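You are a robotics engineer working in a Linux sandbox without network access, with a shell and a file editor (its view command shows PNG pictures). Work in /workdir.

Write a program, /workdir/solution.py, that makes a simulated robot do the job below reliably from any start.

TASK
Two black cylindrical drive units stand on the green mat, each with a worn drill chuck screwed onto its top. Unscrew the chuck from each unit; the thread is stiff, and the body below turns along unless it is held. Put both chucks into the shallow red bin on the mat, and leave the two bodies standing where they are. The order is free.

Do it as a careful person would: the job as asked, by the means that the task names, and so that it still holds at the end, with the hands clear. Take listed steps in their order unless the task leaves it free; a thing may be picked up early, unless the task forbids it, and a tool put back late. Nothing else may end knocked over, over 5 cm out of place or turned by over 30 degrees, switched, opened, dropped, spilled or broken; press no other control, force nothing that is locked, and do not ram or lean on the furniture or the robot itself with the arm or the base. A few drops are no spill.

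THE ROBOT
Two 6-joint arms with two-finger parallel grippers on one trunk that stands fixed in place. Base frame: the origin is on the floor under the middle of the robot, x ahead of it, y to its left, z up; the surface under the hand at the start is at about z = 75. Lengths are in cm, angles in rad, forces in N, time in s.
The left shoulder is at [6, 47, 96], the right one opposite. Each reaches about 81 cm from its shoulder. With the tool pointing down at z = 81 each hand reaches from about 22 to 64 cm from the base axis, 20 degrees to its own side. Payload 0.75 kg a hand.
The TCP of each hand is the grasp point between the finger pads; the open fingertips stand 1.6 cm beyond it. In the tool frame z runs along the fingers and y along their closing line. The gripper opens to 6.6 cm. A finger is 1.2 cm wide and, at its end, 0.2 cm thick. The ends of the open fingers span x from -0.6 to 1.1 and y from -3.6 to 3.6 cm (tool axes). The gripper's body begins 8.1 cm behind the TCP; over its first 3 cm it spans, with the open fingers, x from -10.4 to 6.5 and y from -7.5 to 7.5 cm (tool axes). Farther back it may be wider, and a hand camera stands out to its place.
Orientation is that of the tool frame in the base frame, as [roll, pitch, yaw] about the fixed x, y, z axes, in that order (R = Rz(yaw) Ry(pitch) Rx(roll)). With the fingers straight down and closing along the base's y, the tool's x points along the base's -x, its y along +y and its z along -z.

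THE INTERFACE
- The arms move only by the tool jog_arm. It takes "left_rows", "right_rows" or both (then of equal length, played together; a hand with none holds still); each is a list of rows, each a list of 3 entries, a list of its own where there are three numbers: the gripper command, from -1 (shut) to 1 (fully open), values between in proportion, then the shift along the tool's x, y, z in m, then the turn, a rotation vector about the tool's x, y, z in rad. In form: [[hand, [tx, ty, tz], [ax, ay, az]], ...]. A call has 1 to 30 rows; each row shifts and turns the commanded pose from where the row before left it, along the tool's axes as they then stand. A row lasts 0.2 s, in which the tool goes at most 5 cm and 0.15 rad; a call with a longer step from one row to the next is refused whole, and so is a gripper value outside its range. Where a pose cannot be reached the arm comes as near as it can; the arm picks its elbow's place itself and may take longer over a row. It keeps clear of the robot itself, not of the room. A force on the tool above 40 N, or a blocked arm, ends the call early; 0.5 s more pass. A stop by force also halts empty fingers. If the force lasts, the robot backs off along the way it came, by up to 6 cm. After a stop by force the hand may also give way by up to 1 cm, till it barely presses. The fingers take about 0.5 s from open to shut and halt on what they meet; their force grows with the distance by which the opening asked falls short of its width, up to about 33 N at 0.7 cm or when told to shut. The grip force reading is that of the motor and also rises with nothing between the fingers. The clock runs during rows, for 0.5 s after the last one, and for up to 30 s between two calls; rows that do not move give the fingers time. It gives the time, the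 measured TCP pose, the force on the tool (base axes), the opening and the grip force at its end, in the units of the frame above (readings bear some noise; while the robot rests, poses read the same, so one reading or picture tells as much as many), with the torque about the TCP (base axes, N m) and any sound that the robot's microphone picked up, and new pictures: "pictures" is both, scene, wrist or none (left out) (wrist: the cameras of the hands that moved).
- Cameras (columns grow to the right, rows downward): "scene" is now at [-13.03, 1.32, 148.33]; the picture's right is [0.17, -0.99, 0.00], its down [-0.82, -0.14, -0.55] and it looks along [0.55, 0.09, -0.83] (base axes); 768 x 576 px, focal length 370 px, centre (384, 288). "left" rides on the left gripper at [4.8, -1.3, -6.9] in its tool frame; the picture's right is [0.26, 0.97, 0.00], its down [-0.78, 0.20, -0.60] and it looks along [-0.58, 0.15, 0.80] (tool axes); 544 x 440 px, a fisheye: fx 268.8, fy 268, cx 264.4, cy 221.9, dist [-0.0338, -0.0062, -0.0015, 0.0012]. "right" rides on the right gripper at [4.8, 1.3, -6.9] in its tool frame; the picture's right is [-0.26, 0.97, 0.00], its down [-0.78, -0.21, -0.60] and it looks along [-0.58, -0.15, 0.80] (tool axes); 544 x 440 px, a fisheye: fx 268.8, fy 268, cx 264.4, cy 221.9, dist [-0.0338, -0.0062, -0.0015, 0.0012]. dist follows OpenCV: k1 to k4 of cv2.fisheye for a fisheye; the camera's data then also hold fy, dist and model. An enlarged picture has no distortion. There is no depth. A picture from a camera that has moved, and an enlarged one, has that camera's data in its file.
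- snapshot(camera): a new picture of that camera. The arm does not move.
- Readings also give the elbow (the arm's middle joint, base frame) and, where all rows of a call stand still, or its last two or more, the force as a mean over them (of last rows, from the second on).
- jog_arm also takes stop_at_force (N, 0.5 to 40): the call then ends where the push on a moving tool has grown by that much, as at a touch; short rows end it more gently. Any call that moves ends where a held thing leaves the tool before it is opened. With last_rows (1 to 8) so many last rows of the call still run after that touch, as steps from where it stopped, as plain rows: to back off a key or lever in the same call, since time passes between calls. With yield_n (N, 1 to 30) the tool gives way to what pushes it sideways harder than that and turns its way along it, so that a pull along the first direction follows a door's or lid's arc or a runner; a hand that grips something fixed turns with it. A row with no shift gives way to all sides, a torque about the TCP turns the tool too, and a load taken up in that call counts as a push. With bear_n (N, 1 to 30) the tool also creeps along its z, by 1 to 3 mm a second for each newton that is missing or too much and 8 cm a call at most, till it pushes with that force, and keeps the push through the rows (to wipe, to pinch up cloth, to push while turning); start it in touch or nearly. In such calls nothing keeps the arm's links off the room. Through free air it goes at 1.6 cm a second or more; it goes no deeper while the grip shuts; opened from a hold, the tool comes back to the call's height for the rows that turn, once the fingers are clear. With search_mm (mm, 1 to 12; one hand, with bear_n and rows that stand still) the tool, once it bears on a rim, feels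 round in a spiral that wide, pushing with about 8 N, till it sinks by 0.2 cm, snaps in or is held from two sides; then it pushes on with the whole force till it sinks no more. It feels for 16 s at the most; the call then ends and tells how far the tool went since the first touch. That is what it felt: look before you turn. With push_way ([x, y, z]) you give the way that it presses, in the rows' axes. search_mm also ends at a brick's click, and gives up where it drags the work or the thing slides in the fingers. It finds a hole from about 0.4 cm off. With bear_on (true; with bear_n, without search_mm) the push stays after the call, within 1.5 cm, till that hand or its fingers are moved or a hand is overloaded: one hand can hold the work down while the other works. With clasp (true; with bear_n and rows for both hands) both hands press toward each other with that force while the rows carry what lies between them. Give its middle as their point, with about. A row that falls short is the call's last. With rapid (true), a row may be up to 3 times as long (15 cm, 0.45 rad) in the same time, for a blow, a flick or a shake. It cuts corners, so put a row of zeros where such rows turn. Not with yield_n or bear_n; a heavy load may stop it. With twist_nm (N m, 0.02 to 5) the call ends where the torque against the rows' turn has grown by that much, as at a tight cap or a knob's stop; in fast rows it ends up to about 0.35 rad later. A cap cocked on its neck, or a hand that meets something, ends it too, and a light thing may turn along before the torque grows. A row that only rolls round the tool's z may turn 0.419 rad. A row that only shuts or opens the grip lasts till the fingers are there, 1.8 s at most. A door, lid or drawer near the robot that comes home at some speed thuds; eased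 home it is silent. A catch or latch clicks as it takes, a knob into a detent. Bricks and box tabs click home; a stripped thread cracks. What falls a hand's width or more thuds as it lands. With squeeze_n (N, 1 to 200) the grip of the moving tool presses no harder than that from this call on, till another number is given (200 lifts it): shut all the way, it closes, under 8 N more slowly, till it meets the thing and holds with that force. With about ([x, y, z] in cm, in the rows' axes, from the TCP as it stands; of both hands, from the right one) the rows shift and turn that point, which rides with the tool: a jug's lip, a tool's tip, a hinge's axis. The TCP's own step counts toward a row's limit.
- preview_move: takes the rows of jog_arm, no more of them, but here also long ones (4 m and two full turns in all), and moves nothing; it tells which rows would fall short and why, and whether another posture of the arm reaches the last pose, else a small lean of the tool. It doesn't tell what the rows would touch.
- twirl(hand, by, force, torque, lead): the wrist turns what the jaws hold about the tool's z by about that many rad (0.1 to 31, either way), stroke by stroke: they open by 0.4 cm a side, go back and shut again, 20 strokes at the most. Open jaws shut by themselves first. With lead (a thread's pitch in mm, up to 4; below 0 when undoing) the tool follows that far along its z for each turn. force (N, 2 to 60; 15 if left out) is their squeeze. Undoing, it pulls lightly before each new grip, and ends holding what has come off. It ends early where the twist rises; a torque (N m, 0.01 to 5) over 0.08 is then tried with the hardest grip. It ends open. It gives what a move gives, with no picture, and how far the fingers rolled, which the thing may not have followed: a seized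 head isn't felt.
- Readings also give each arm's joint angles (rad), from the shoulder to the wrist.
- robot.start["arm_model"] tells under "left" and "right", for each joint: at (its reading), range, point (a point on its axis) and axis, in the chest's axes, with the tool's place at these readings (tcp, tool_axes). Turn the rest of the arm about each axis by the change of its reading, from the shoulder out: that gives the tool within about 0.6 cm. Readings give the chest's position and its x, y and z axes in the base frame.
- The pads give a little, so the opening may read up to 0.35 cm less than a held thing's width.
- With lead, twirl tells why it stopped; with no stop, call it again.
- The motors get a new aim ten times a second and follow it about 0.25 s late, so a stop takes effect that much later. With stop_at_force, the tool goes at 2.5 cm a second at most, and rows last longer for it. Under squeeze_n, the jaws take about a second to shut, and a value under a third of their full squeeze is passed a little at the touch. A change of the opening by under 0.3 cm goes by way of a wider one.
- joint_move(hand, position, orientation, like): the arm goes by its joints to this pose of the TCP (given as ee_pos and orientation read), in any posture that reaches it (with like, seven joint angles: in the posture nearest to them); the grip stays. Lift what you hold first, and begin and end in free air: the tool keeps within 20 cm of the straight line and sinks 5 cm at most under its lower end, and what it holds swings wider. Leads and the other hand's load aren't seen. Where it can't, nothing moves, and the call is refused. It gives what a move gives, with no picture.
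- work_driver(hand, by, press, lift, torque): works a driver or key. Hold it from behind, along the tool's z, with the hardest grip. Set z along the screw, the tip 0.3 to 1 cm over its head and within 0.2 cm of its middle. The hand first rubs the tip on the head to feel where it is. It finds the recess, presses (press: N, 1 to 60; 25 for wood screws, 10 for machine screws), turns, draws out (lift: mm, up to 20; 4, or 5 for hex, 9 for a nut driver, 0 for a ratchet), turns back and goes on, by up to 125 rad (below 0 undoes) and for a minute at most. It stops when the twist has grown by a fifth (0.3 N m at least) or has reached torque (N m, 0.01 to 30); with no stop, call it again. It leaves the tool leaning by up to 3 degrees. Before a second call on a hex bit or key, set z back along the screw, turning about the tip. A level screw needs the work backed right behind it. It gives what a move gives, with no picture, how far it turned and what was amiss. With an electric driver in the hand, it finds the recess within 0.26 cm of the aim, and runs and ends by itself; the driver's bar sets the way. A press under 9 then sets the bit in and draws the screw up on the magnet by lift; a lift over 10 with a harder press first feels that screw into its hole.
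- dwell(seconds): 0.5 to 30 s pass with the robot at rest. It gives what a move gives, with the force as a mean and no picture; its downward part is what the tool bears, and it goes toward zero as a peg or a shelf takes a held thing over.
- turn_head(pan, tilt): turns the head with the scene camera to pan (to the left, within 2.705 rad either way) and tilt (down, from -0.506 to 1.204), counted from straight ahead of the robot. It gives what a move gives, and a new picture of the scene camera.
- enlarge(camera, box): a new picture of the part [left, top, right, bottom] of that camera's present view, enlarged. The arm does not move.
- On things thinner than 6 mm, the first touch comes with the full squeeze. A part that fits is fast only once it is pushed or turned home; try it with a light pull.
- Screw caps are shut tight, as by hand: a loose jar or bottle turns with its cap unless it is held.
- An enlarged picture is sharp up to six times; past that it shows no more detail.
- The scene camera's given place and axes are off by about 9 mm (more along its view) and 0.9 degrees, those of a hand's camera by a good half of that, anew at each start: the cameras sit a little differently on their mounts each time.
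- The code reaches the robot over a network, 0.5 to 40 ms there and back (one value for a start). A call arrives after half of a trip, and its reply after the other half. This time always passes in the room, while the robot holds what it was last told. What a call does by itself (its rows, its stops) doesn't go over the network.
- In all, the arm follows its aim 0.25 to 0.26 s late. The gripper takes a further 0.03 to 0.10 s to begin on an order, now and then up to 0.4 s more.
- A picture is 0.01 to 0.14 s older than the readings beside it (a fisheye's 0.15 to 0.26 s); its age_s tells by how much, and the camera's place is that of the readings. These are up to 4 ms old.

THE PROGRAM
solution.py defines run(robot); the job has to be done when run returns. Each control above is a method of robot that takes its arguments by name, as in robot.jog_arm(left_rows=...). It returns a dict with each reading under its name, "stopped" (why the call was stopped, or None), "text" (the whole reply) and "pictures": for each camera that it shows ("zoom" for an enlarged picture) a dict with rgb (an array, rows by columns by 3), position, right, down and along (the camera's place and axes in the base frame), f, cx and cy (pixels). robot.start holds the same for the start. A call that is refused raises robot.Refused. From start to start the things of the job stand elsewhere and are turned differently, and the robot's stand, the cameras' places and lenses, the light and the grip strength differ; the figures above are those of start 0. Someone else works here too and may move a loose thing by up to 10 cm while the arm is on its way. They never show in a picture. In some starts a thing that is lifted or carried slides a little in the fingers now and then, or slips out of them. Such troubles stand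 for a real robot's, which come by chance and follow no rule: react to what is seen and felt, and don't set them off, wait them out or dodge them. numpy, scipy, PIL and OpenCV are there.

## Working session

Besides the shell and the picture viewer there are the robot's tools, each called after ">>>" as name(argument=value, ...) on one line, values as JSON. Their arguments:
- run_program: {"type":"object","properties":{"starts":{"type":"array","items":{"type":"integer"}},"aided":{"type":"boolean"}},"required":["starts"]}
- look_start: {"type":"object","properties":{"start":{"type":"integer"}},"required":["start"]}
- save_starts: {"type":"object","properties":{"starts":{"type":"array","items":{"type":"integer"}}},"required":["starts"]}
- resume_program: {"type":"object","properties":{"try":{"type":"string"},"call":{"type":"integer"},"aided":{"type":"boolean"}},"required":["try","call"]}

Start 0 reads:
clock: 0.0
left_ee_pos: [30.95, 17.32, 108.64]
left_orientation: [3.133, -0.007, 3.14]
left_ft_force: [0.5, -0.2, 0.3]
left_wrist_torque: [0.09, 0.02, 0.03]
left_grip_width: 6.6
left_grasp_force: 0.0
left_joint angles: [0.873, 0.11, 0.0, 1.346, 0.0, 1.698, 0.869]
left_elbow: [11.84, 39.87, 125.18]
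right_ee_pos: [31.61, -16.06, 106.71]
right_orientation: [-3.133, -0.007, 3.142]
right_ft_force: [0.0, 0.2, -1.0]
right_wrist_torque: [-0.11, -0.01, -0.01]
right_grip_width: 6.59
right_grasp_force: 0.1
right_joint angles: [0.88, 0.154, 0.0, 1.353, 0.0, 1.648, 0.88]
right_elbow: [12.78, -38.91, 124.72]
chest position: [0.01, -0.01, 95.98]
chest axes: [[1.0, 0.0, 0.0], [0.0, 1.0, 0.0], [0.0, 0.0, 1.0]]
head pan, tilt: [0.171, 0.983]
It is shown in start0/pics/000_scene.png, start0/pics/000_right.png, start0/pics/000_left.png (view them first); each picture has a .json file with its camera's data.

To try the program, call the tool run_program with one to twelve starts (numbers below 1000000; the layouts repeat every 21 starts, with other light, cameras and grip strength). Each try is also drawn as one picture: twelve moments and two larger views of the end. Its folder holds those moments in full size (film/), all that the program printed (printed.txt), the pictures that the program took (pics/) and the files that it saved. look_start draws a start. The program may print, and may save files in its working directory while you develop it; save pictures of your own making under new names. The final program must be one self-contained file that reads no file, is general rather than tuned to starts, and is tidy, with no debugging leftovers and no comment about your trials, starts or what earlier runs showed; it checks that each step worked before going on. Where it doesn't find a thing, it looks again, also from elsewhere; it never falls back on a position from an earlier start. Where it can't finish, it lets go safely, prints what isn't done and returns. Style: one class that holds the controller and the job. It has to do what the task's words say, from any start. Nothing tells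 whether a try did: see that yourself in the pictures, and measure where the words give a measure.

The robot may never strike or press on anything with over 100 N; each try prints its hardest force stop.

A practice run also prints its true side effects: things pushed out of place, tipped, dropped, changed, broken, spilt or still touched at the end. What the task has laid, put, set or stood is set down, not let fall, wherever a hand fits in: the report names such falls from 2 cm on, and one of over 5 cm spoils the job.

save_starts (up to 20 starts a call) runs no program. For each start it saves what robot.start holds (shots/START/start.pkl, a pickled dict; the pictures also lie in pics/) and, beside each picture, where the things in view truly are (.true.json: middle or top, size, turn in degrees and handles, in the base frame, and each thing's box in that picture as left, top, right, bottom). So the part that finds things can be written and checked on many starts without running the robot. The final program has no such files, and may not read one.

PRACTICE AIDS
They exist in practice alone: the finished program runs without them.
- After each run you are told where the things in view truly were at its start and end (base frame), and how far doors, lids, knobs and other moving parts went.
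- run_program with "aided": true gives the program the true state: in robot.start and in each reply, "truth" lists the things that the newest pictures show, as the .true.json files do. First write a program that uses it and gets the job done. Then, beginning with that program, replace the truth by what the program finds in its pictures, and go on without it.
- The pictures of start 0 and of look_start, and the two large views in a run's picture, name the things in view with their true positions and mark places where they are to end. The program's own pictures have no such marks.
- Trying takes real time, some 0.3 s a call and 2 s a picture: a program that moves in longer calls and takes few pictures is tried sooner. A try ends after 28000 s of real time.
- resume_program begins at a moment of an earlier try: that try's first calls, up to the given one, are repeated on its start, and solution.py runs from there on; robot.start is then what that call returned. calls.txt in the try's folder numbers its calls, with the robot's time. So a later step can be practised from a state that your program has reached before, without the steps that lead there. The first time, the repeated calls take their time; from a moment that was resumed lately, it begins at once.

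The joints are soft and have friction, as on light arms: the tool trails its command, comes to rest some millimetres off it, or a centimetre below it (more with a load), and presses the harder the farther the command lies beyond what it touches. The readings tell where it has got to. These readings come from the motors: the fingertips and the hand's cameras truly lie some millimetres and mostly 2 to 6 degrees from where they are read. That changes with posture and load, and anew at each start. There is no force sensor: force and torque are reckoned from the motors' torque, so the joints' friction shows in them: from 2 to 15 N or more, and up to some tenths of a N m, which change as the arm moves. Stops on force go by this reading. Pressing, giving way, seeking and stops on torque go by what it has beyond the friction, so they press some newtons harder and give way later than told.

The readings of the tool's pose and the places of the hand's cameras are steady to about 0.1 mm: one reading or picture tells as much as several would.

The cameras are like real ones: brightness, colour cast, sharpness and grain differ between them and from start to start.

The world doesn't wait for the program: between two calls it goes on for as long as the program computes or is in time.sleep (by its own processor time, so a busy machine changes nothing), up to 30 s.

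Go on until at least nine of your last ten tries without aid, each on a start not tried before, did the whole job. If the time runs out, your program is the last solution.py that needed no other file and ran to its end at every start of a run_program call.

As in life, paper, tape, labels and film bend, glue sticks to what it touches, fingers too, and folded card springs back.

```bash
cd /workdir; ls -laR . | head -50; cat start0/pics/*.json; nproc; free -g; python3 -c "import cv2, numpy, scipy; print(cv2.__version__, numpy.__version__, scipy.__version__)"
```

```text
.:
total 16
drwxr-xr-x  4 agent agent 4096 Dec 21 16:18 .
drwxr-xr-x 22 root  root  4096 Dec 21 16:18 ..
drwxr-xr-x  2 agent agent 4096 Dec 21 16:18 pics
drwxr-xr-x  3 agent agent 4096 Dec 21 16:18 start0

./pics:
total 8
drwxr-xr-x 2 agent agent 4096 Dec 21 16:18 .
drwxr-xr-x 4 agent agent 4096 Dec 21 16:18 ..

./start0:
total 12
drwxr-xr-x 3 agent agent 4096 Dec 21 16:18 .
drwxr-xr-x 4 agent agent 4096 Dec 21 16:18 ..
drwxr-xr-x 2 agent agent 4096 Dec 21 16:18 pics

./start0/pics:
total 1128
drwxr-xr-x 2 agent agent   4096 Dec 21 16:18 .
drwxr-xr-x 3 agent agent   4096 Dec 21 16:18 ..
-rw-r--r-- 1 agent agent    274 Jan  1  1970 000_left.json
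-rw-r--r-- 1 agent agent 289074 Jan  1  1970 000_left.png
-rw-r--r-- 1 agent agent    276 Jan  1  1970 000_right.json
-rw-r--r-- 1 agent agent 307965 Jan  1  1970 000_right.png
-rw-r--r-- 1 agent agent    194 Jan  1  1970 000_scene.json
-rw-r--r-- 1 agent agent 531898 Jan  1  1970 000_scene.png
{"position": [26.21, 16.02, 115.59], "right": [-0.2555, 0.9668, 0.0105], "down": [0.7794, 0.1995, 0.5939], "along": [0.5721, 0.1599, -0.8044], "f": 268.8, "cx": 264.4, "cy": 221.9, "fy": 268.0, "dist": [-0.0338, -0.0062, -0.0015, 0.0012], "model": "fisheye", "age_s": 0.183}{"position": [26.85, -14.7, 113.69], "right": [0.2547, 0.9669, -0.0106], "down": [0.7798, -0.1989, 0.5937], "along": [0.5719, -0.1594, -0.8047], "f": 268.8, "cx": 264.4, "cy": 221.9, "fy": 268.0, "dist": [-0.0338, -0.0062, -0.0015, 0.0012], "model": "fisheye", "age_s": 0.216}{"position": [-13.03, 1.32, 148.33], "right": [0.1698, -0.9855, 0.0], "down": [-0.82, -0.1413, -0.5546], "along": [0.5465, 0.0942, -0.8321], "f": 370.1, "cx": 384.0, "cy": 288.0, "age_s": 0.052}2
               total        used        free      shared  buff/cache   available
Mem:               3           0           3           0           0           3
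Swap:              0           0           0
4.12.0 2.3.5 1.16.1
```

View /workdir/start0/pics/000_scene.png

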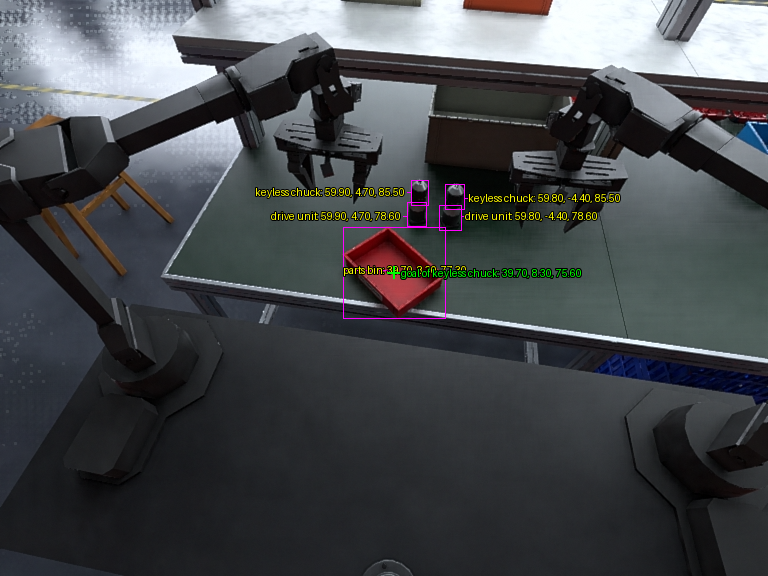

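View /workdir/start0/pics/000_right.png

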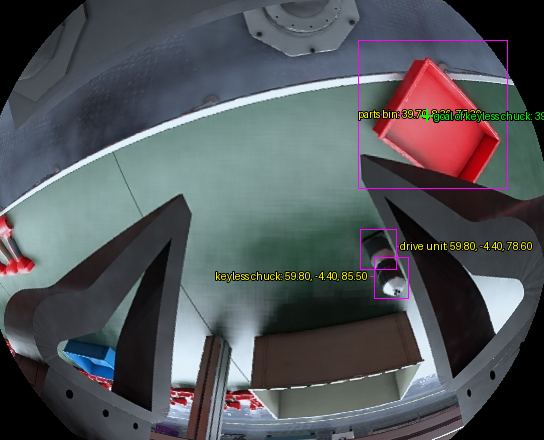

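View /workdir/start0/pics/000_left.png

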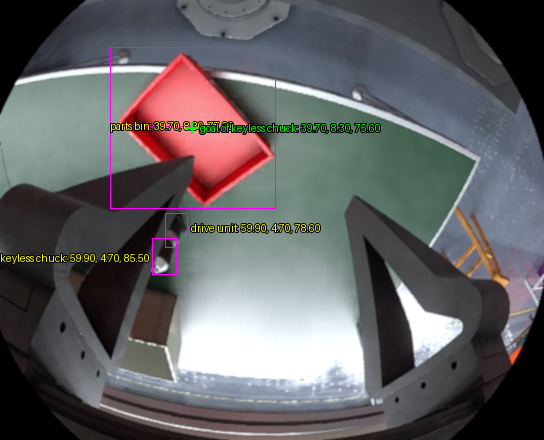

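>>> save_starts(starts=[0,1,2,3,4,5,6,7,8,9,10,11,12,13,14,15,16,17,18,19])

```text
shots/0: start.pkl, pics/000_scene.true.json, pics/000_right.true.json, pics/000_left.true.json
shots/1: start.pkl, pics/000_scene.true.json, pics/000_right.true.json, pics/000_left.true.json
shots/2: start.pkl, pics/000_scene.true.json, pics/000_right.true.json, pics/000_left.true.json
shots/3: start.pkl, pics/000_scene.true.json, pics/000_right.true.json, pics/000_left.true.json
shots/4: start.pkl, pics/000_scene.true.json, pics/000_right.true.json, pics/000_left.true.json
shots/5: start.pkl, pics/000_scene.true.json, pics/000_right.true.json, pics/000_left.true.json
shots/6: start.pkl, pics/000_scene.true.json, pics/000_right.true.json, pics/000_left.true.json
shots/7: start.pkl, pics/000_scene.true.json, pics/000_right.true.json, pics/000_left.true.json
shots/8: start.pkl, pics/000_scene.true.json, pics/000_right.true.json, pics/000_left.true.json
shots/9: start.pkl, pics/000_scene.true.json, pics/000_right.true.json, pics/000_left.true.json
shots/10: start.pkl, pics/000_scene.true.json, pics/000_right.true.json, pics/000_left.true.json
shots/11: start.pkl, pics/000_scene.true.json, pics/000_right.true.json, pics/000_left.true.json
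shots/12: start.pkl, pics/000_scene.true.json, pics/000_right.true.json, pics/000_left.true.json
shots/13: start.pkl, pics/000_scene.true.json, pics/000_right.true.json, pics/000_left.true.json
shots/14: start.pkl, pics/000_scene.true.json, pics/000_right.true.json, pics/000_left.true.json
shots/15: start.pkl, pics/000_scene.true.json, pics/000_right.true.json, pics/000_left.true.json
shots/16: start.pkl, pics/000_scene.true.json, pics/000_right.true.json, pics/000_left.true.json
shots/17: start.pkl, pics/000_scene.true.json, pics/000_right.true.json, pics/000_left.true.json
shots/18: start.pkl, pics/000_scene.true.json, pics/000_right.true.json, pics/000_left.true.json
shots/19: start.pkl, pics/000_scene.true.json, pics/000_right.true.json, pics/000_left.true.json
```

>>> look_start(start=1)

```text
clock: 0.0
left_ee_pos: [34.42, 8.38, 99.92]
left_orientation: [3.13, -0.009, 3.141]
left_ft_force: [0.0, -0.5, 0.2]
left_wrist_torque: [0.02, 0.03, 0.04]
left_grip_width: 6.59
left_grasp_force: 0.1
left_joint angles: [0.937, 0.445, 0.0, 1.147, 0.0, 1.566, 0.935]
left_elbow: [16.85, 32.3, 120.55]
right_ee_pos: [36.83, -19.86, 102.51]
right_orientation: [-3.135, -0.009, -3.138]
right_ft_force: [-0.5, -0.7, 0.1]
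right_wrist_torque: [0.02, -0.01, 0.01]
right_grip_width: 6.59
right_grasp_force: 0.1
right_joint angles: [0.723, 0.185, 0.0, 1.45, 0.0, 1.518, 0.717]
right_elbow: [14.18, -39.54, 124.6]
chest position: [-0.02, -0.03, 96.01]
chest axes: [[1.0, 0.0004, 0.0], [-0.0004, 1.0, 0.0], [0.0, 0.0, 1.0]]
head pan, tilt: [0.162, 0.838]
pictures: runs/002_start1/pics/000_scene.png, runs/002_start1/pics/000_right.png, runs/002_start1/pics/000_left.png
```

>>> save_starts(starts=[20])

```text
shots/20: start.pkl, pics/000_scene.true.json, pics/000_right.true.json, pics/000_left.true.json
```

```bash
cd /workdir; ls shots/0 shots/0/pics; cat shots/0/pics/000_scene.true.json; echo; python3 -c "
import pickle
s=pickle.load(open('shots/0/start.pkl','rb'))
for k,v in s.items():
    if k=='pictures':
        for c,p in v.items(): print(c,{a:(b.shape if hasattr(b,'shape') and b.ndim>1 else b) for a,b in p.items()})
    else: print(k,':',v)
"
```

```text
shots/0:
pics
start.pkl

shots/0/pics:
000_left.json
000_left.png
000_left.true.json
000_right.json
000_right.png
000_right.true.json
000_scene.json
000_scene.png
000_scene.true.json
{"time_s": 0.0, "things": [{"name": "drive unit", "centre": [59.9, 4.7, 78.6], "size": [4.6, 4.6, 7.2], "yaw": -162.0, "tilt": 0, "foot_top_z": [75.0, 82.2], "box": [407, 202, 426, 226]}, {"name": "keyless chuck", "centre": [59.9, 4.7, 85.5], "size": [4.2, 4.1, 6.3], "yaw": -162.0, "tilt": 0, "foot_top_z": [82.3, 88.6], "box": [411, 180, 428, 205]}, {"name": "parts bin", "centre": [39.7, 8.3, 77.3], "size": [20.0, 14.0, 4.5], "yaw": -131.0, "tilt": 0, "foot_top_z": [75.0, 79.6], "box": [343, 227, 445, 318]}, {"name": "drive unit", "centre": [59.8, -4.4, 78.6], "size": [4.6, 4.6, 7.2], "yaw": -159.0, "tilt": 0, "foot_top_z": [75.0, 82.2], "box": [439, 205, 461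, 230]}, {"name": "keyless chuck", "centre": [59.8, -4.4, 85.5], "size": [4.2, 4.1, 6.3], "yaw": -159.0, "tilt": 0, "foot_top_z": [82.3, 88.6], "box": [445, 184, 464, 209]}]}
stopped : None
text : clock: 0.0
left_ee_pos: [30.95, 17.32, 108.64]
left_orientation: [3.133, -0.007, 3.14]
left_ft_force: [0.5, -0.2, 0.3]
left_wrist_torque: [0.09, 0.02, 0.03]
left_grip_width: 6.6
left_grasp_force: 0.0
left_joint angles: [0.873, 0.11, 0.0, 1.346, 0.0, 1.698, 0.869]
left_elbow: [11.84, 39.87, 125.18]
right_ee_pos: [31.61, -16.06, 106.71]
right_orientation: [-3.133, -0.007, 3.142]
right_ft_force: [0.0, 0.2, -1.0]
right_wrist_torque: [-0.11, -0.01, -0.01]
right_grip_width: 6.59
right_grasp_force: 0.1
right_joint angles: [0.88, 0.154, 0.0, 1.353, 0.0, 1.648, 0.88]
right_elbow: [12.78, -38.91, 124.72]
chest position: [0.01, -0.01, 95.98]
chest axes: [[1.0, 0.0, 0.0], [0.0, 1.0, 0.0], [0.0, 0.0, 1.0]]
head pan, tilt: [0.171, 0.983]
clock : 0.0
left_ee_pos : [30.95, 17.32, 108.64]
left_orientation : [3.133, -0.007, 3.14]
left_ft_force : [0.5, -0.2, 0.3]
left_wrist_torque : [0.09, 0.02, 0.03]
left_grip_width : 6.6
left_grasp_force : 0.0
left_joint angles : [0.873, 0.11, 0.0, 1.346, 0.0, 1.698, 0.869]
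left_elbow : [11.84, 39.87, 125.18]
right_ee_pos : [31.61, -16.06, 106.71]
right_orientation : [-3.133, -0.007, 3.142]
right_ft_force : [0.0, 0.2, -1.0]
right_wrist_torque : [-0.11, -0.01, -0.01]
right_grip_width : 6.59
right_grasp_force : 0.1
right_joint angles : [0.88, 0.154, 0.0, 1.353, 0.0, 1.648, 0.88]
right_elbow : [12.78, -38.91, 124.72]
chest position : [0.01, -0.01, 95.98]
chest axes : [[1.0, 0.0, 0.0], [0.0, 1.0, 0.0], [0.0, 0.0, 1.0]]
head pan, tilt : [0.171, 0.983]
scene {'position': array([-13.03,   1.32, 148.33]), 'right': array([ 0.1698, -0.9855,  0.    ]), 'down': array([-0.82  , -0.1413, -0.5546]), 'along': array([ 0.5465,  0.0942, -0.8321]), 'f': 370.1, 'cx': 384.0, 'cy': 288.0, 'age_s': 0.052, 'rgb': (576, 768, 3)}
right {'position': array([ 26.85, -14.7 , 113.69]), 'right': array([ 0.2547,  0.9669, -0.0106]), 'down': array([ 0.7798, -0.1989,  0.5937]), 'along': array([ 0.5719, -0.1594, -0.8047]), 'f': 268.8, 'cx': 264.4, 'cy': 221.9, 'fy': 268.0, 'dist': array([-0.0338, -0.0062, -0.0015,  0.0012]), 'model': 'fisheye', 'age_s': 0.216, 'rgb': (440, 544, 3)}
left {'position': array([ 26.21,  16.02, 115.59]), 'right': array([-0.2555,  0.9668,  0.0105]), 'down': array([0.7794, 0.1995, 0.5939]), 'along': array([ 0.5721,  0.1599, -0.8044]), 'f': 268.8, 'cx': 264.4, 'cy': 221.9, 'fy': 268.0, 'dist': array([-0.0338, -0.0062, -0.0015,  0.0012]), 'model': 'fisheye', 'age_s': 0.183, 'rgb': (440, 544, 3)}
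arm_model : {'left': {'at': [0.87249, 0.11013, 0.0, 1.34513, -0.00035, 1.69838, 0.87005], 'range': [[-3.05433, 3.05433], [-1.81514, 1.22173], [0.0, 0.0], [0.03491, 3.10669], [-3.05433, 3.05433], [-1.8326, 2.19911], [-3.05433, 3.05433]], 'point': [[6.0, 47.0, -4.8], [6.0, 47.0, 0.0], [6.0, 47.0, 0.0], [11.92, 39.94, 29.16], [24.7, 24.72, 31.47], [31.08, 17.12, 32.62], [31.0, 17.22, 22.15]], 'axis': [[0.0, 0.0, -1.0], [0.766, 0.6429, 0.0], [0.0, 0.0, 0.0], [0.766, 0.6429, 0.0], [-0.6386, 0.7609, -0.1153], [0.766, 0.6429, 0.0004], [0.0075, -0.0095, 0.9999]], 'slides': [False, False, False, False, False, False, False], 'tcp': [30.94, 17.31, 12.65], 'tool_axes': [[-1.0, 0.0017, 0.0067], [0.0018, 1.0, 0.0095], [-0.0067, 0.0095, -0.9999]]}, 'right': {'at': [0.87982, 0.15324, 0.0, 1.35298, 0.00035, 1.64724, 0.87895], 'range': [[-3.05433, 3.05433], [-1.81514, 1.22173], [0.0, 0.0], [0.03491, 3.10669], [-3.05433, 3.05433], [-1.8326, 2.19911], [-3.05433, 3.05433]], 'point': [[6.0, -47.0, -4.81], [6.0, -47.0, 0.0], [6.0, -47.0, 0.0], [12.67, -38.94, 28.74], [25.39, -23.56, 30.03], [31.75, -15.87, 30.68], [31.67, -15.96, 20.2]], 'axis': [[0.0, 0.0, 1.0], [-0.7706, 0.6373, 0.0], [0.0, 0.0, 0.0], [-0.7706, 0.6373, 0.0], [0.636, 0.769, 0.0646], [-0.7706, 0.6373, 0.0004], [-0.0078, -0.0088, -0.9999]], 'slides': [False, False, False, False, False, False, False], 'tcp': [31.6, -16.04, 10.7], 'tool_axes': [[-1.0, 0.0, 0.007], [-0.0001, 1.0, -0.0088], [-0.007, -0.0088, -0.9999]]}}
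```

```bash
cd /workdir; python3 -c "
import pickle,json,numpy as np,cv2
ims=[]
for i in range(21):
    s=pickle.load(open(f'shots/{i}/start.pkl','rb'))
    th={}
    for c in ['scene','left','right']:
        t=json.load(open(f'shots/{i}/pics/000_{c}.true.json'))
        for o in t['things']:
            th[(o['name'],tuple(o['centre']))]=o
    print(i, s['left_ee_pos'],s['right_ee_pos'],s['head pan, tilt'], s['chest position'], s['pictures']['scene']['position'], s['pictures']['scene']['f'])
    for k,o in sorted(th.items()): print('    ',o['name'],o['centre'],o['size'],o['yaw'],o['foot_top_z'])
    im=s['pictures']['scene']['rgb'][:,:,::-1].copy()
    cv2.putText(im,str(i),(10,560),0,1.5,(0,255,255),2)
    ims.append(im)
for k in range(4):
    sub=ims[k*6:k*6+6]
    while len(sub)<6: sub.append(np.zeros_like(ims[0]))
    m=np.vstack([np.hstack(sub[0:3]),np.hstack(sub[3:6])])
    cv2.imwrite(f'pics/mont{k}.png',cv2.resize(m,None,fx=0.8,fy=0.8,interpolation=cv2.INTER_AREA))
"
```

```text
0 [30.95, 17.32, 108.64] [31.61, -16.06, 106.71] [0.171, 0.983] [0.01, -0.01, 95.98] [-13.03   1.32 148.33] 370.1
     drive unit [59.8, -4.4, 78.6] [4.6, 4.6, 7.2] -159.0 [75.0, 82.2]
     drive unit [59.9, 4.7, 78.6] [4.6, 4.6, 7.2] -162.0 [75.0, 82.2]
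     keyless chuck [59.8, -4.4, 85.5] [4.2, 4.1, 6.3] -159.0 [82.3, 88.6]
     keyless chuck [59.9, 4.7, 85.5] [4.2, 4.1, 6.3] -162.0 [82.3, 88.6]
     parts bin [39.7, 8.3, 77.3] [20.0, 14.0, 4.5] -131.0 [75.0, 79.6]
1 [34.42, 8.38, 99.92] [36.83, -19.86, 102.51] [0.162, 0.838] [-0.02, -0.03, 96.01] [-12.08   1.4  149.53] 332.3
     drive unit [52.1, -17.0, 78.6] [4.6, 4.6, 7.2] -87.0 [75.0, 82.2]
     drive unit [61.3, -5.5, 78.6] [4.6, 4.6, 7.2] 35.0 [75.0, 82.2]
     keyless chuck [52.1, -17.0, 85.5] [4.2, 4.1, 6.3] -87.0 [82.3, 88.6]
     keyless chuck [61.3, -5.5, 85.5] [4.2, 4.1, 6.3] 35.0 [82.3, 88.6]
     parts bin [34.1, 3.5, 77.2] [20.0, 14.0, 4.5] 86.0 [75.0, 79.5]
2 [31.33, 16.62, 109.66] [34.13, -9.35, 100.01] [0.082, 0.827] [-0.01, 0.01, 96.03] [-11.93   0.72 149.62] 376.6
     drive unit [54.6, 14.6, 78.6] [4.6, 4.6, 7.2] -55.0 [75.0, 82.2]
     drive unit [55.9, -5.5, 78.6] [4.6, 4.6, 7.2] -91.0 [75.0, 82.2]
     keyless chuck [54.6, 14.6, 85.5] [4.2, 4.1, 6.3] -55.0 [82.3, 88.6]
     keyless chuck [55.9, -5.5, 85.5] [4.2, 4.1, 6.3] -91.0 [82.3, 88.6]
     parts bin [40.9, 13.3, 77.2] [20.0, 14.0, 4.5] -95.0 [75.0, 79.5]
3 [34.37, 23.9, 107.63] [34.38, -8.51, 101.07] [0.297, 0.86] [0.0, -0.01, 96.02] [-12.48   2.52 149.33] 345.6
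     drive unit [55.5, 5.0, 78.6] [4.6, 4.6, 7.2] 105.0 [75.0, 82.2]
     drive unit [55.5, 18.0, 78.6] [4.6, 4.6, 7.2] -153.0 [75.0, 82.2]
     keyless chuck [55.5, 5.0, 85.5] [4.2, 4.1, 6.3] 105.0 [82.3, 88.6]
     keyless chuck [55.5, 18.0, 85.5] [4.2, 4.1, 6.3] -153.0 [82.3, 88.6]
     parts bin [40.8, 3.3, 77.3] [20.0, 14.0, 4.5] -111.0 [75.0, 79.6]
4 [31.83, 27.2, 109.82] [35.0, -5.01, 100.8] [0.63, 0.86] [-0.02, -0.02, 96.0] [-13.76   5.06 149.34] 300.5
     drive unit [49.4, 5.8, 78.6] [4.6, 4.6, 7.2] 38.0 [75.0, 82.2]
     drive unit [65.6, 28.7, 78.6] [4.6, 4.6, 7.2] 129.0 [75.0, 82.2]
     keyless chuck [49.4, 5.8, 85.5] [4.2, 4.1, 6.3] 38.0 [82.3, 88.6]
     keyless chuck [65.6, 28.7, 85.5] [4.2, 4.1, 6.3] 129.0 [82.3, 88.6]
     parts bin [40.4, 26.4, 77.3] [20.0, 14.0, 4.5] -25.0 [75.0, 79.6]
5 [34.53, 7.68, 98.03] [46.28, -37.37, 103.42] [-0.318, 0.735] [-0.01, -0.01, 96.0] [-11.87  -2.91 150.46] 390.9
     drive unit [50.8, 1.0, 78.6] [4.6, 4.6, 7.2] 44.0 [75.0, 82.2]
     drive unit [69.4, -23.4, 78.6] [4.6, 4.6, 7.2] -26.0 [75.0, 82.2]
     keyless chuck [50.8, 1.0, 85.5] [4.2, 4.1, 6.3] 44.0 [82.3, 88.6]
     keyless chuck [69.4, -23.4, 85.5] [4.2, 4.1, 6.3] -26.0 [82.3, 88.6]
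     parts bin [40.1, -23.6, 77.3] [20.0, 14.0, 4.5] -53.0 [75.0, 79.6]
6 [35.99, 21.41, 106.5] [33.51, -11.41, 101.64] [0.234, 0.988] [0.0, 0.0, 96.0] [-13.17   1.8  148.3 ] 369.1
     drive unit [52.0, 9.8, 78.6] [4.6, 4.6, 7.2] 155.0 [75.0, 82.2]
     drive unit [58.7, 1.0, 78.6] [4.6, 4.6, 7.2] 13.0 [75.0, 82.2]
     keyless chuck [52.0, 9.8, 85.5] [4.2, 4.1, 6.3] 155.0 [82.3, 88.6]
     keyless chuck [58.7, 1.0, 85.5] [4.2, 4.1, 6.3] 13.0 [82.3, 88.6]
     parts bin [36.8, -5.5, 77.2] [20.0, 14.0, 4.5] -180.0 [75.0, 79.5]
7 [36.19, 21.06, 102.13] [34.7, -6.92, 97.96] [-0.239, 0.998] [-0.01, -0.01, 95.98] [-13.24  -1.81 148.21] 368.1
     drive unit [41.0, 17.3, 78.6] [4.6, 4.6, 7.2] 152.0 [75.0, 82.2]
     drive unit [57.8, -1.1, 78.6] [4.6, 4.6, 7.2] -40.0 [75.0, 82.2]
     keyless chuck [41.0, 17.3, 85.5] [4.2, 4.1, 6.3] 152.0 [82.3, 88.6]
     keyless chuck [57.8, -1.1, 85.5] [4.2, 4.1, 6.3] -40.0 [82.3, 88.6]
     parts bin [40.8, -4.8, 77.2] [20.0, 14.0, 4.5] -143.0 [75.0, 79.5]
8 [33.06, 25.67, 108.51] [28.73, -3.99, 104.61] [0.145, 0.74] [-0.01, 0.02, 95.99] [-11.52   1.33 150.42] 381.3
     drive unit [53.7, 12.0, 78.6] [4.6, 4.6, 7.2] -74.0 [75.0, 82.2]
     drive unit [65.9, 19.5, 78.6] [4.6, 4.6, 7.2] 93.0 [75.0, 82.2]
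     keyless chuck [53.7, 12.0, 85.5] [4.2, 4.1, 6.3] -74.0 [82.3, 88.6]
     keyless chuck [65.9, 19.5, 85.5] [4.2, 4.1, 6.3] 93.0 [82.3, 88.6]
     parts bin [37.1, 11.7, 77.3] [20.0, 14.0, 4.5] 107.0 [75.0, 79.6]
9 [31.72, 27.35, 111.02] [28.44, -5.59, 105.23] [0.529, 0.86] [-0.01, -0.0, 96.0] [-13.28   4.34 149.34] 355.5
     drive unit [56.7, 8.0, 78.6] [4.6, 4.6, 7.2] -2.0 [75.0, 82.2]
     drive unit [60.2, 25.1, 78.6] [4.6, 4.6, 7.2] -83.0 [75.0, 82.2]
     keyless chuck [56.7, 8.0, 85.5] [4.2, 4.1, 6.3] -2.0 [82.3, 88.6]
     keyless chuck [60.2, 25.1, 85.5] [4.2, 4.1, 6.3] -83.0 [82.3, 88.6]
     parts bin [38.6, 13.9, 77.2] [20.0, 14.0, 4.5] -105.0 [75.0, 79.5]
10 [32.97, 12.85, 100.4] [35.25, -22.51, 105.31] [0.22, 0.803] [-0.01, 0.02, 95.98] [-11.97   1.95 149.84] 343.7
     drive unit [50.0, -18.6, 78.6] [4.6, 4.6, 7.2] 83.0 [75.0, 82.2]
     drive unit [63.4, 6.4, 78.6] [4.6, 4.6, 7.2] -146.0 [75.0, 82.2]
     keyless chuck [50.0, -18.6, 85.5] [4.2, 4.1, 6.3] 83.0 [82.3, 88.6]
     keyless chuck [63.4, 6.4, 85.5] [4.2, 4.1, 6.3] -146.0 [82.3, 88.6]
     parts bin [41.6, -1.4, 77.2] [20.0, 14.0, 4.5] 49.0 [75.0, 79.5]
11 [32.21, 72.14, 102.32] [33.65, -10.93, 98.02] [0.182, 0.784] [0.01, -0.01, 96.02] [-11.8    1.63 150.03] 356.3
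     drive unit [61.0, -8.8, 78.6] [4.6, 4.6, 7.2] 131.0 [75.0, 82.2]
     drive unit [65.4, 10.8, 78.6] [4.6, 4.6, 7.2] 56.0 [75.0, 82.2]
     keyless chuck [61.0, -8.8, 85.5] [4.2, 4.1, 6.3] 131.0 [82.3, 88.6]
     keyless chuck [65.4, 10.8, 85.5] [4.2, 4.1, 6.3] 56.0 [82.3, 88.6]
     parts bin [38.9, 0.3, 77.3] [20.0, 14.0, 4.5] 0.0 [75.0, 79.6]
12 [29.94, 19.03, 110.65] [32.62, -13.72, 104.36] [-0.178, 0.923] [0.01, -0.01, 96.0] [-12.64  -1.45 148.81] 363.1
     drive unit [58.4, -13.1, 78.6] [4.6, 4.6, 7.2] -142.0 [75.0, 82.2]
     drive unit [66.8, 22.0, 78.6] [4.6, 4.6, 7.2] 116.0 [75.0, 82.2]
     keyless chuck [58.4, -13.1, 85.5] [4.2, 4.1, 6.3] -142.0 [82.3, 88.6]
     keyless chuck [66.8, 22.0, 85.5] [4.2, 4.1, 6.3] 116.0 [82.3, 88.6]
     parts bin [38.5, 10.2, 77.3] [20.0, 14.0, 4.5] 127.0 [75.0, 79.6]
13 [34.73, 6.72, 97.92] [42.33, -40.22, 103.82] [-0.332, 0.932] [0.0, -0.01, 96.0] [-13.01  -2.65 148.74] 319.5
     drive unit [56.6, -5.5, 78.6] [4.6, 4.6, 7.2] -114.0 [75.0, 82.2]
     drive unit [58.7, -27.7, 78.6] [4.6, 4.6, 7.2] 80.0 [75.0, 82.2]
     keyless chuck [56.6, -5.5, 85.5] [4.2, 4.1, 6.3] -114.0 [82.3, 88.6]
     keyless chuck [58.7, -27.7, 85.5] [4.2, 4.1, 6.3] 80.0 [82.3, 88.6]
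     parts bin [37.9, -15.0, 77.3] [20.0, 14.0, 4.5] -64.0 [75.0, 79.6]
14 [38.69, 15.82, 98.04] [31.4, -16.37, 105.22] [0.01, 0.955] [-0.01, -0.0, 95.99] [-1.2720e+01  9.0000e-02  1.4855e+02] 334.5
     drive unit [59.1, 8.9, 78.6] [4.6, 4.6, 7.2] 154.0 [75.0, 82.2]
     drive unit [61.5, -19.9, 78.6] [4.6, 4.6, 7.2] -151.0 [75.0, 82.2]
     keyless chuck [59.1, 8.9, 85.5] [4.2, 4.1, 6.3] 154.0 [82.3, 88.6]
     keyless chuck [61.5, -19.9, 85.5] [4.2, 4.1, 6.3] -151.0 [82.3, 88.6]
     parts bin [38.1, -0.9, 77.3] [20.0, 14.0, 4.5] -87.0 [75.0, 79.6]
15 [31.29, 16.64, 107.19] [33.19, -12.29, 98.12] [0.026, 0.803] [0.02, -0.02, 96.0] [-11.76   0.24 149.84] 366.0
     drive unit [51.2, 11.2, 78.6] [4.6, 4.6, 7.2] -22.0 [75.0, 82.2]
     drive unit [53.9, -6.8, 78.6] [4.6, 4.6, 7.2] 46.0 [75.0, 82.2]
     keyless chuck [51.2, 11.2, 85.5] [4.2, 4.1, 6.3] -22.0 [82.3, 88.6]
     keyless chuck [53.9, -6.8, 85.5] [4.2, 4.1, 6.3] 46.0 [82.3, 88.6]
     parts bin [37.9, -10.8, 77.2] [20.0, 14.0, 4.5] -98.0 [75.0, 79.5]
16 [33.22, 12.21, 104.31] [31.69, -15.84, 105.5] [-0.253, 0.89] [0.0, 0.0, 95.98] [-12.56  -2.11 149.08] 327.7
     drive unit [58.9, 5.4, 78.6] [4.6, 4.6, 7.2] 38.0 [75.0, 82.2]
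     drive unit [64.4, -15.9, 78.6] [4.6, 4.6, 7.2] 85.0 [75.0, 82.2]
     keyless chuck [58.9, 5.4, 85.5] [4.2, 4.1, 6.3] 38.0 [82.3, 88.6]
     keyless chuck [64.4, -15.9, 85.5] [4.2, 4.1, 6.3] 85.0 [82.3, 88.6]
     parts bin [42.3, 9.5, 77.3] [20.0, 14.0, 4.5] 142.0 [75.0, 79.6]
17 [34.13, 29.58, 110.42] [34.67, -7.02, 100.93] [0.314, 0.785] [0.01, -0.01, 96.0] [-12.1   2.8 150. ] 392.9
     drive unit [56.9, 0.9, 78.6] [4.6, 4.6, 7.2] 4.0 [75.0, 82.2]
     drive unit [61.0, 27.8, 78.6] [4.6, 4.6, 7.2] 25.0 [75.0, 82.2]
     keyless chuck [56.9, 0.9, 85.5] [4.2, 4.1, 6.3] 4.0 [82.3, 88.6]
     keyless chuck [61.0, 27.8, 85.5] [4.2, 4.1, 6.3] 25.0 [82.3, 88.6]
     parts bin [38.2, 24.6, 77.3] [20.0, 14.0, 4.5] 122.0 [75.0, 79.6]
18 [33.4, 11.95, 101.93] [29.95, -18.98, 109.28] [-0.084, 0.785] [0.01, -0.01, 96.0] [-11.69  -0.75 150.  ] 392.6
     drive unit [54.5, -24.8, 78.6] [4.6, 4.6, 7.2] -176.0 [75.0, 82.2]
     drive unit [60.3, 8.9, 78.6] [4.6, 4.6, 7.2] -147.0 [75.0, 82.2]
     keyless chuck [54.5, -24.8, 85.5] [4.2, 4.1, 6.3] -176.0 [82.3, 88.6]
     keyless chuck [60.3, 8.9, 85.5] [4.2, 4.1, 6.3] -147.0 [82.3, 88.6]
     parts bin [37.4, -1.0, 77.3] [20.0, 14.0, 4.5] 56.0 [75.0, 79.6]
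19 [32.58, 71.71, 101.82] [26.88, -10.87, 106.74] [-0.283, 0.953] [-0.01, 0.01, 96.0] [-13.02  -2.24 148.58] 317.0
     drive unit [59.5, -4.4, 78.6] [4.6, 4.6, 7.2] -100.0 [75.0, 82.2]
     drive unit [62.0, 9.9, 78.6] [4.6, 4.6, 7.2] -141.0 [75.0, 82.2]
     keyless chuck [59.5, -4.4, 85.5] [4.2, 4.1, 6.3] -100.0 [82.3, 88.6]
     keyless chuck [62.0, 9.9, 85.5] [4.2, 4.1, 6.3] -141.0 [82.3, 88.6]
     parts bin [37.2, -15.9, 77.3] [20.0, 14.0, 4.5] -87.0 [75.0, 79.6]
20 [43.38, 34.32, 105.13] [34.99, -4.98, 97.92] [0.386, 1.005] [0.0, -0.0, 95.99] [-13.64   2.87 148.16] 297.2
     drive unit [50.3, -1.1, 78.6] [4.6, 4.6, 7.2] 135.0 [75.0, 82.2]
     drive unit [56.8, 18.0, 78.6] [4.6, 4.6, 7.2] 60.0 [75.0, 82.2]
     keyless chuck [50.3, -1.1, 85.5] [4.2, 4.1, 6.3] 135.0 [82.3, 88.6]
     keyless chuck [56.8, 18.0, 85.5] [4.2, 4.1, 6.3] 60.0 [82.3, 88.6]
     parts bin [41.7, 17.4, 77.2] [20.0, 14.0, 4.5] -105.0 [75.0, 79.5]
```

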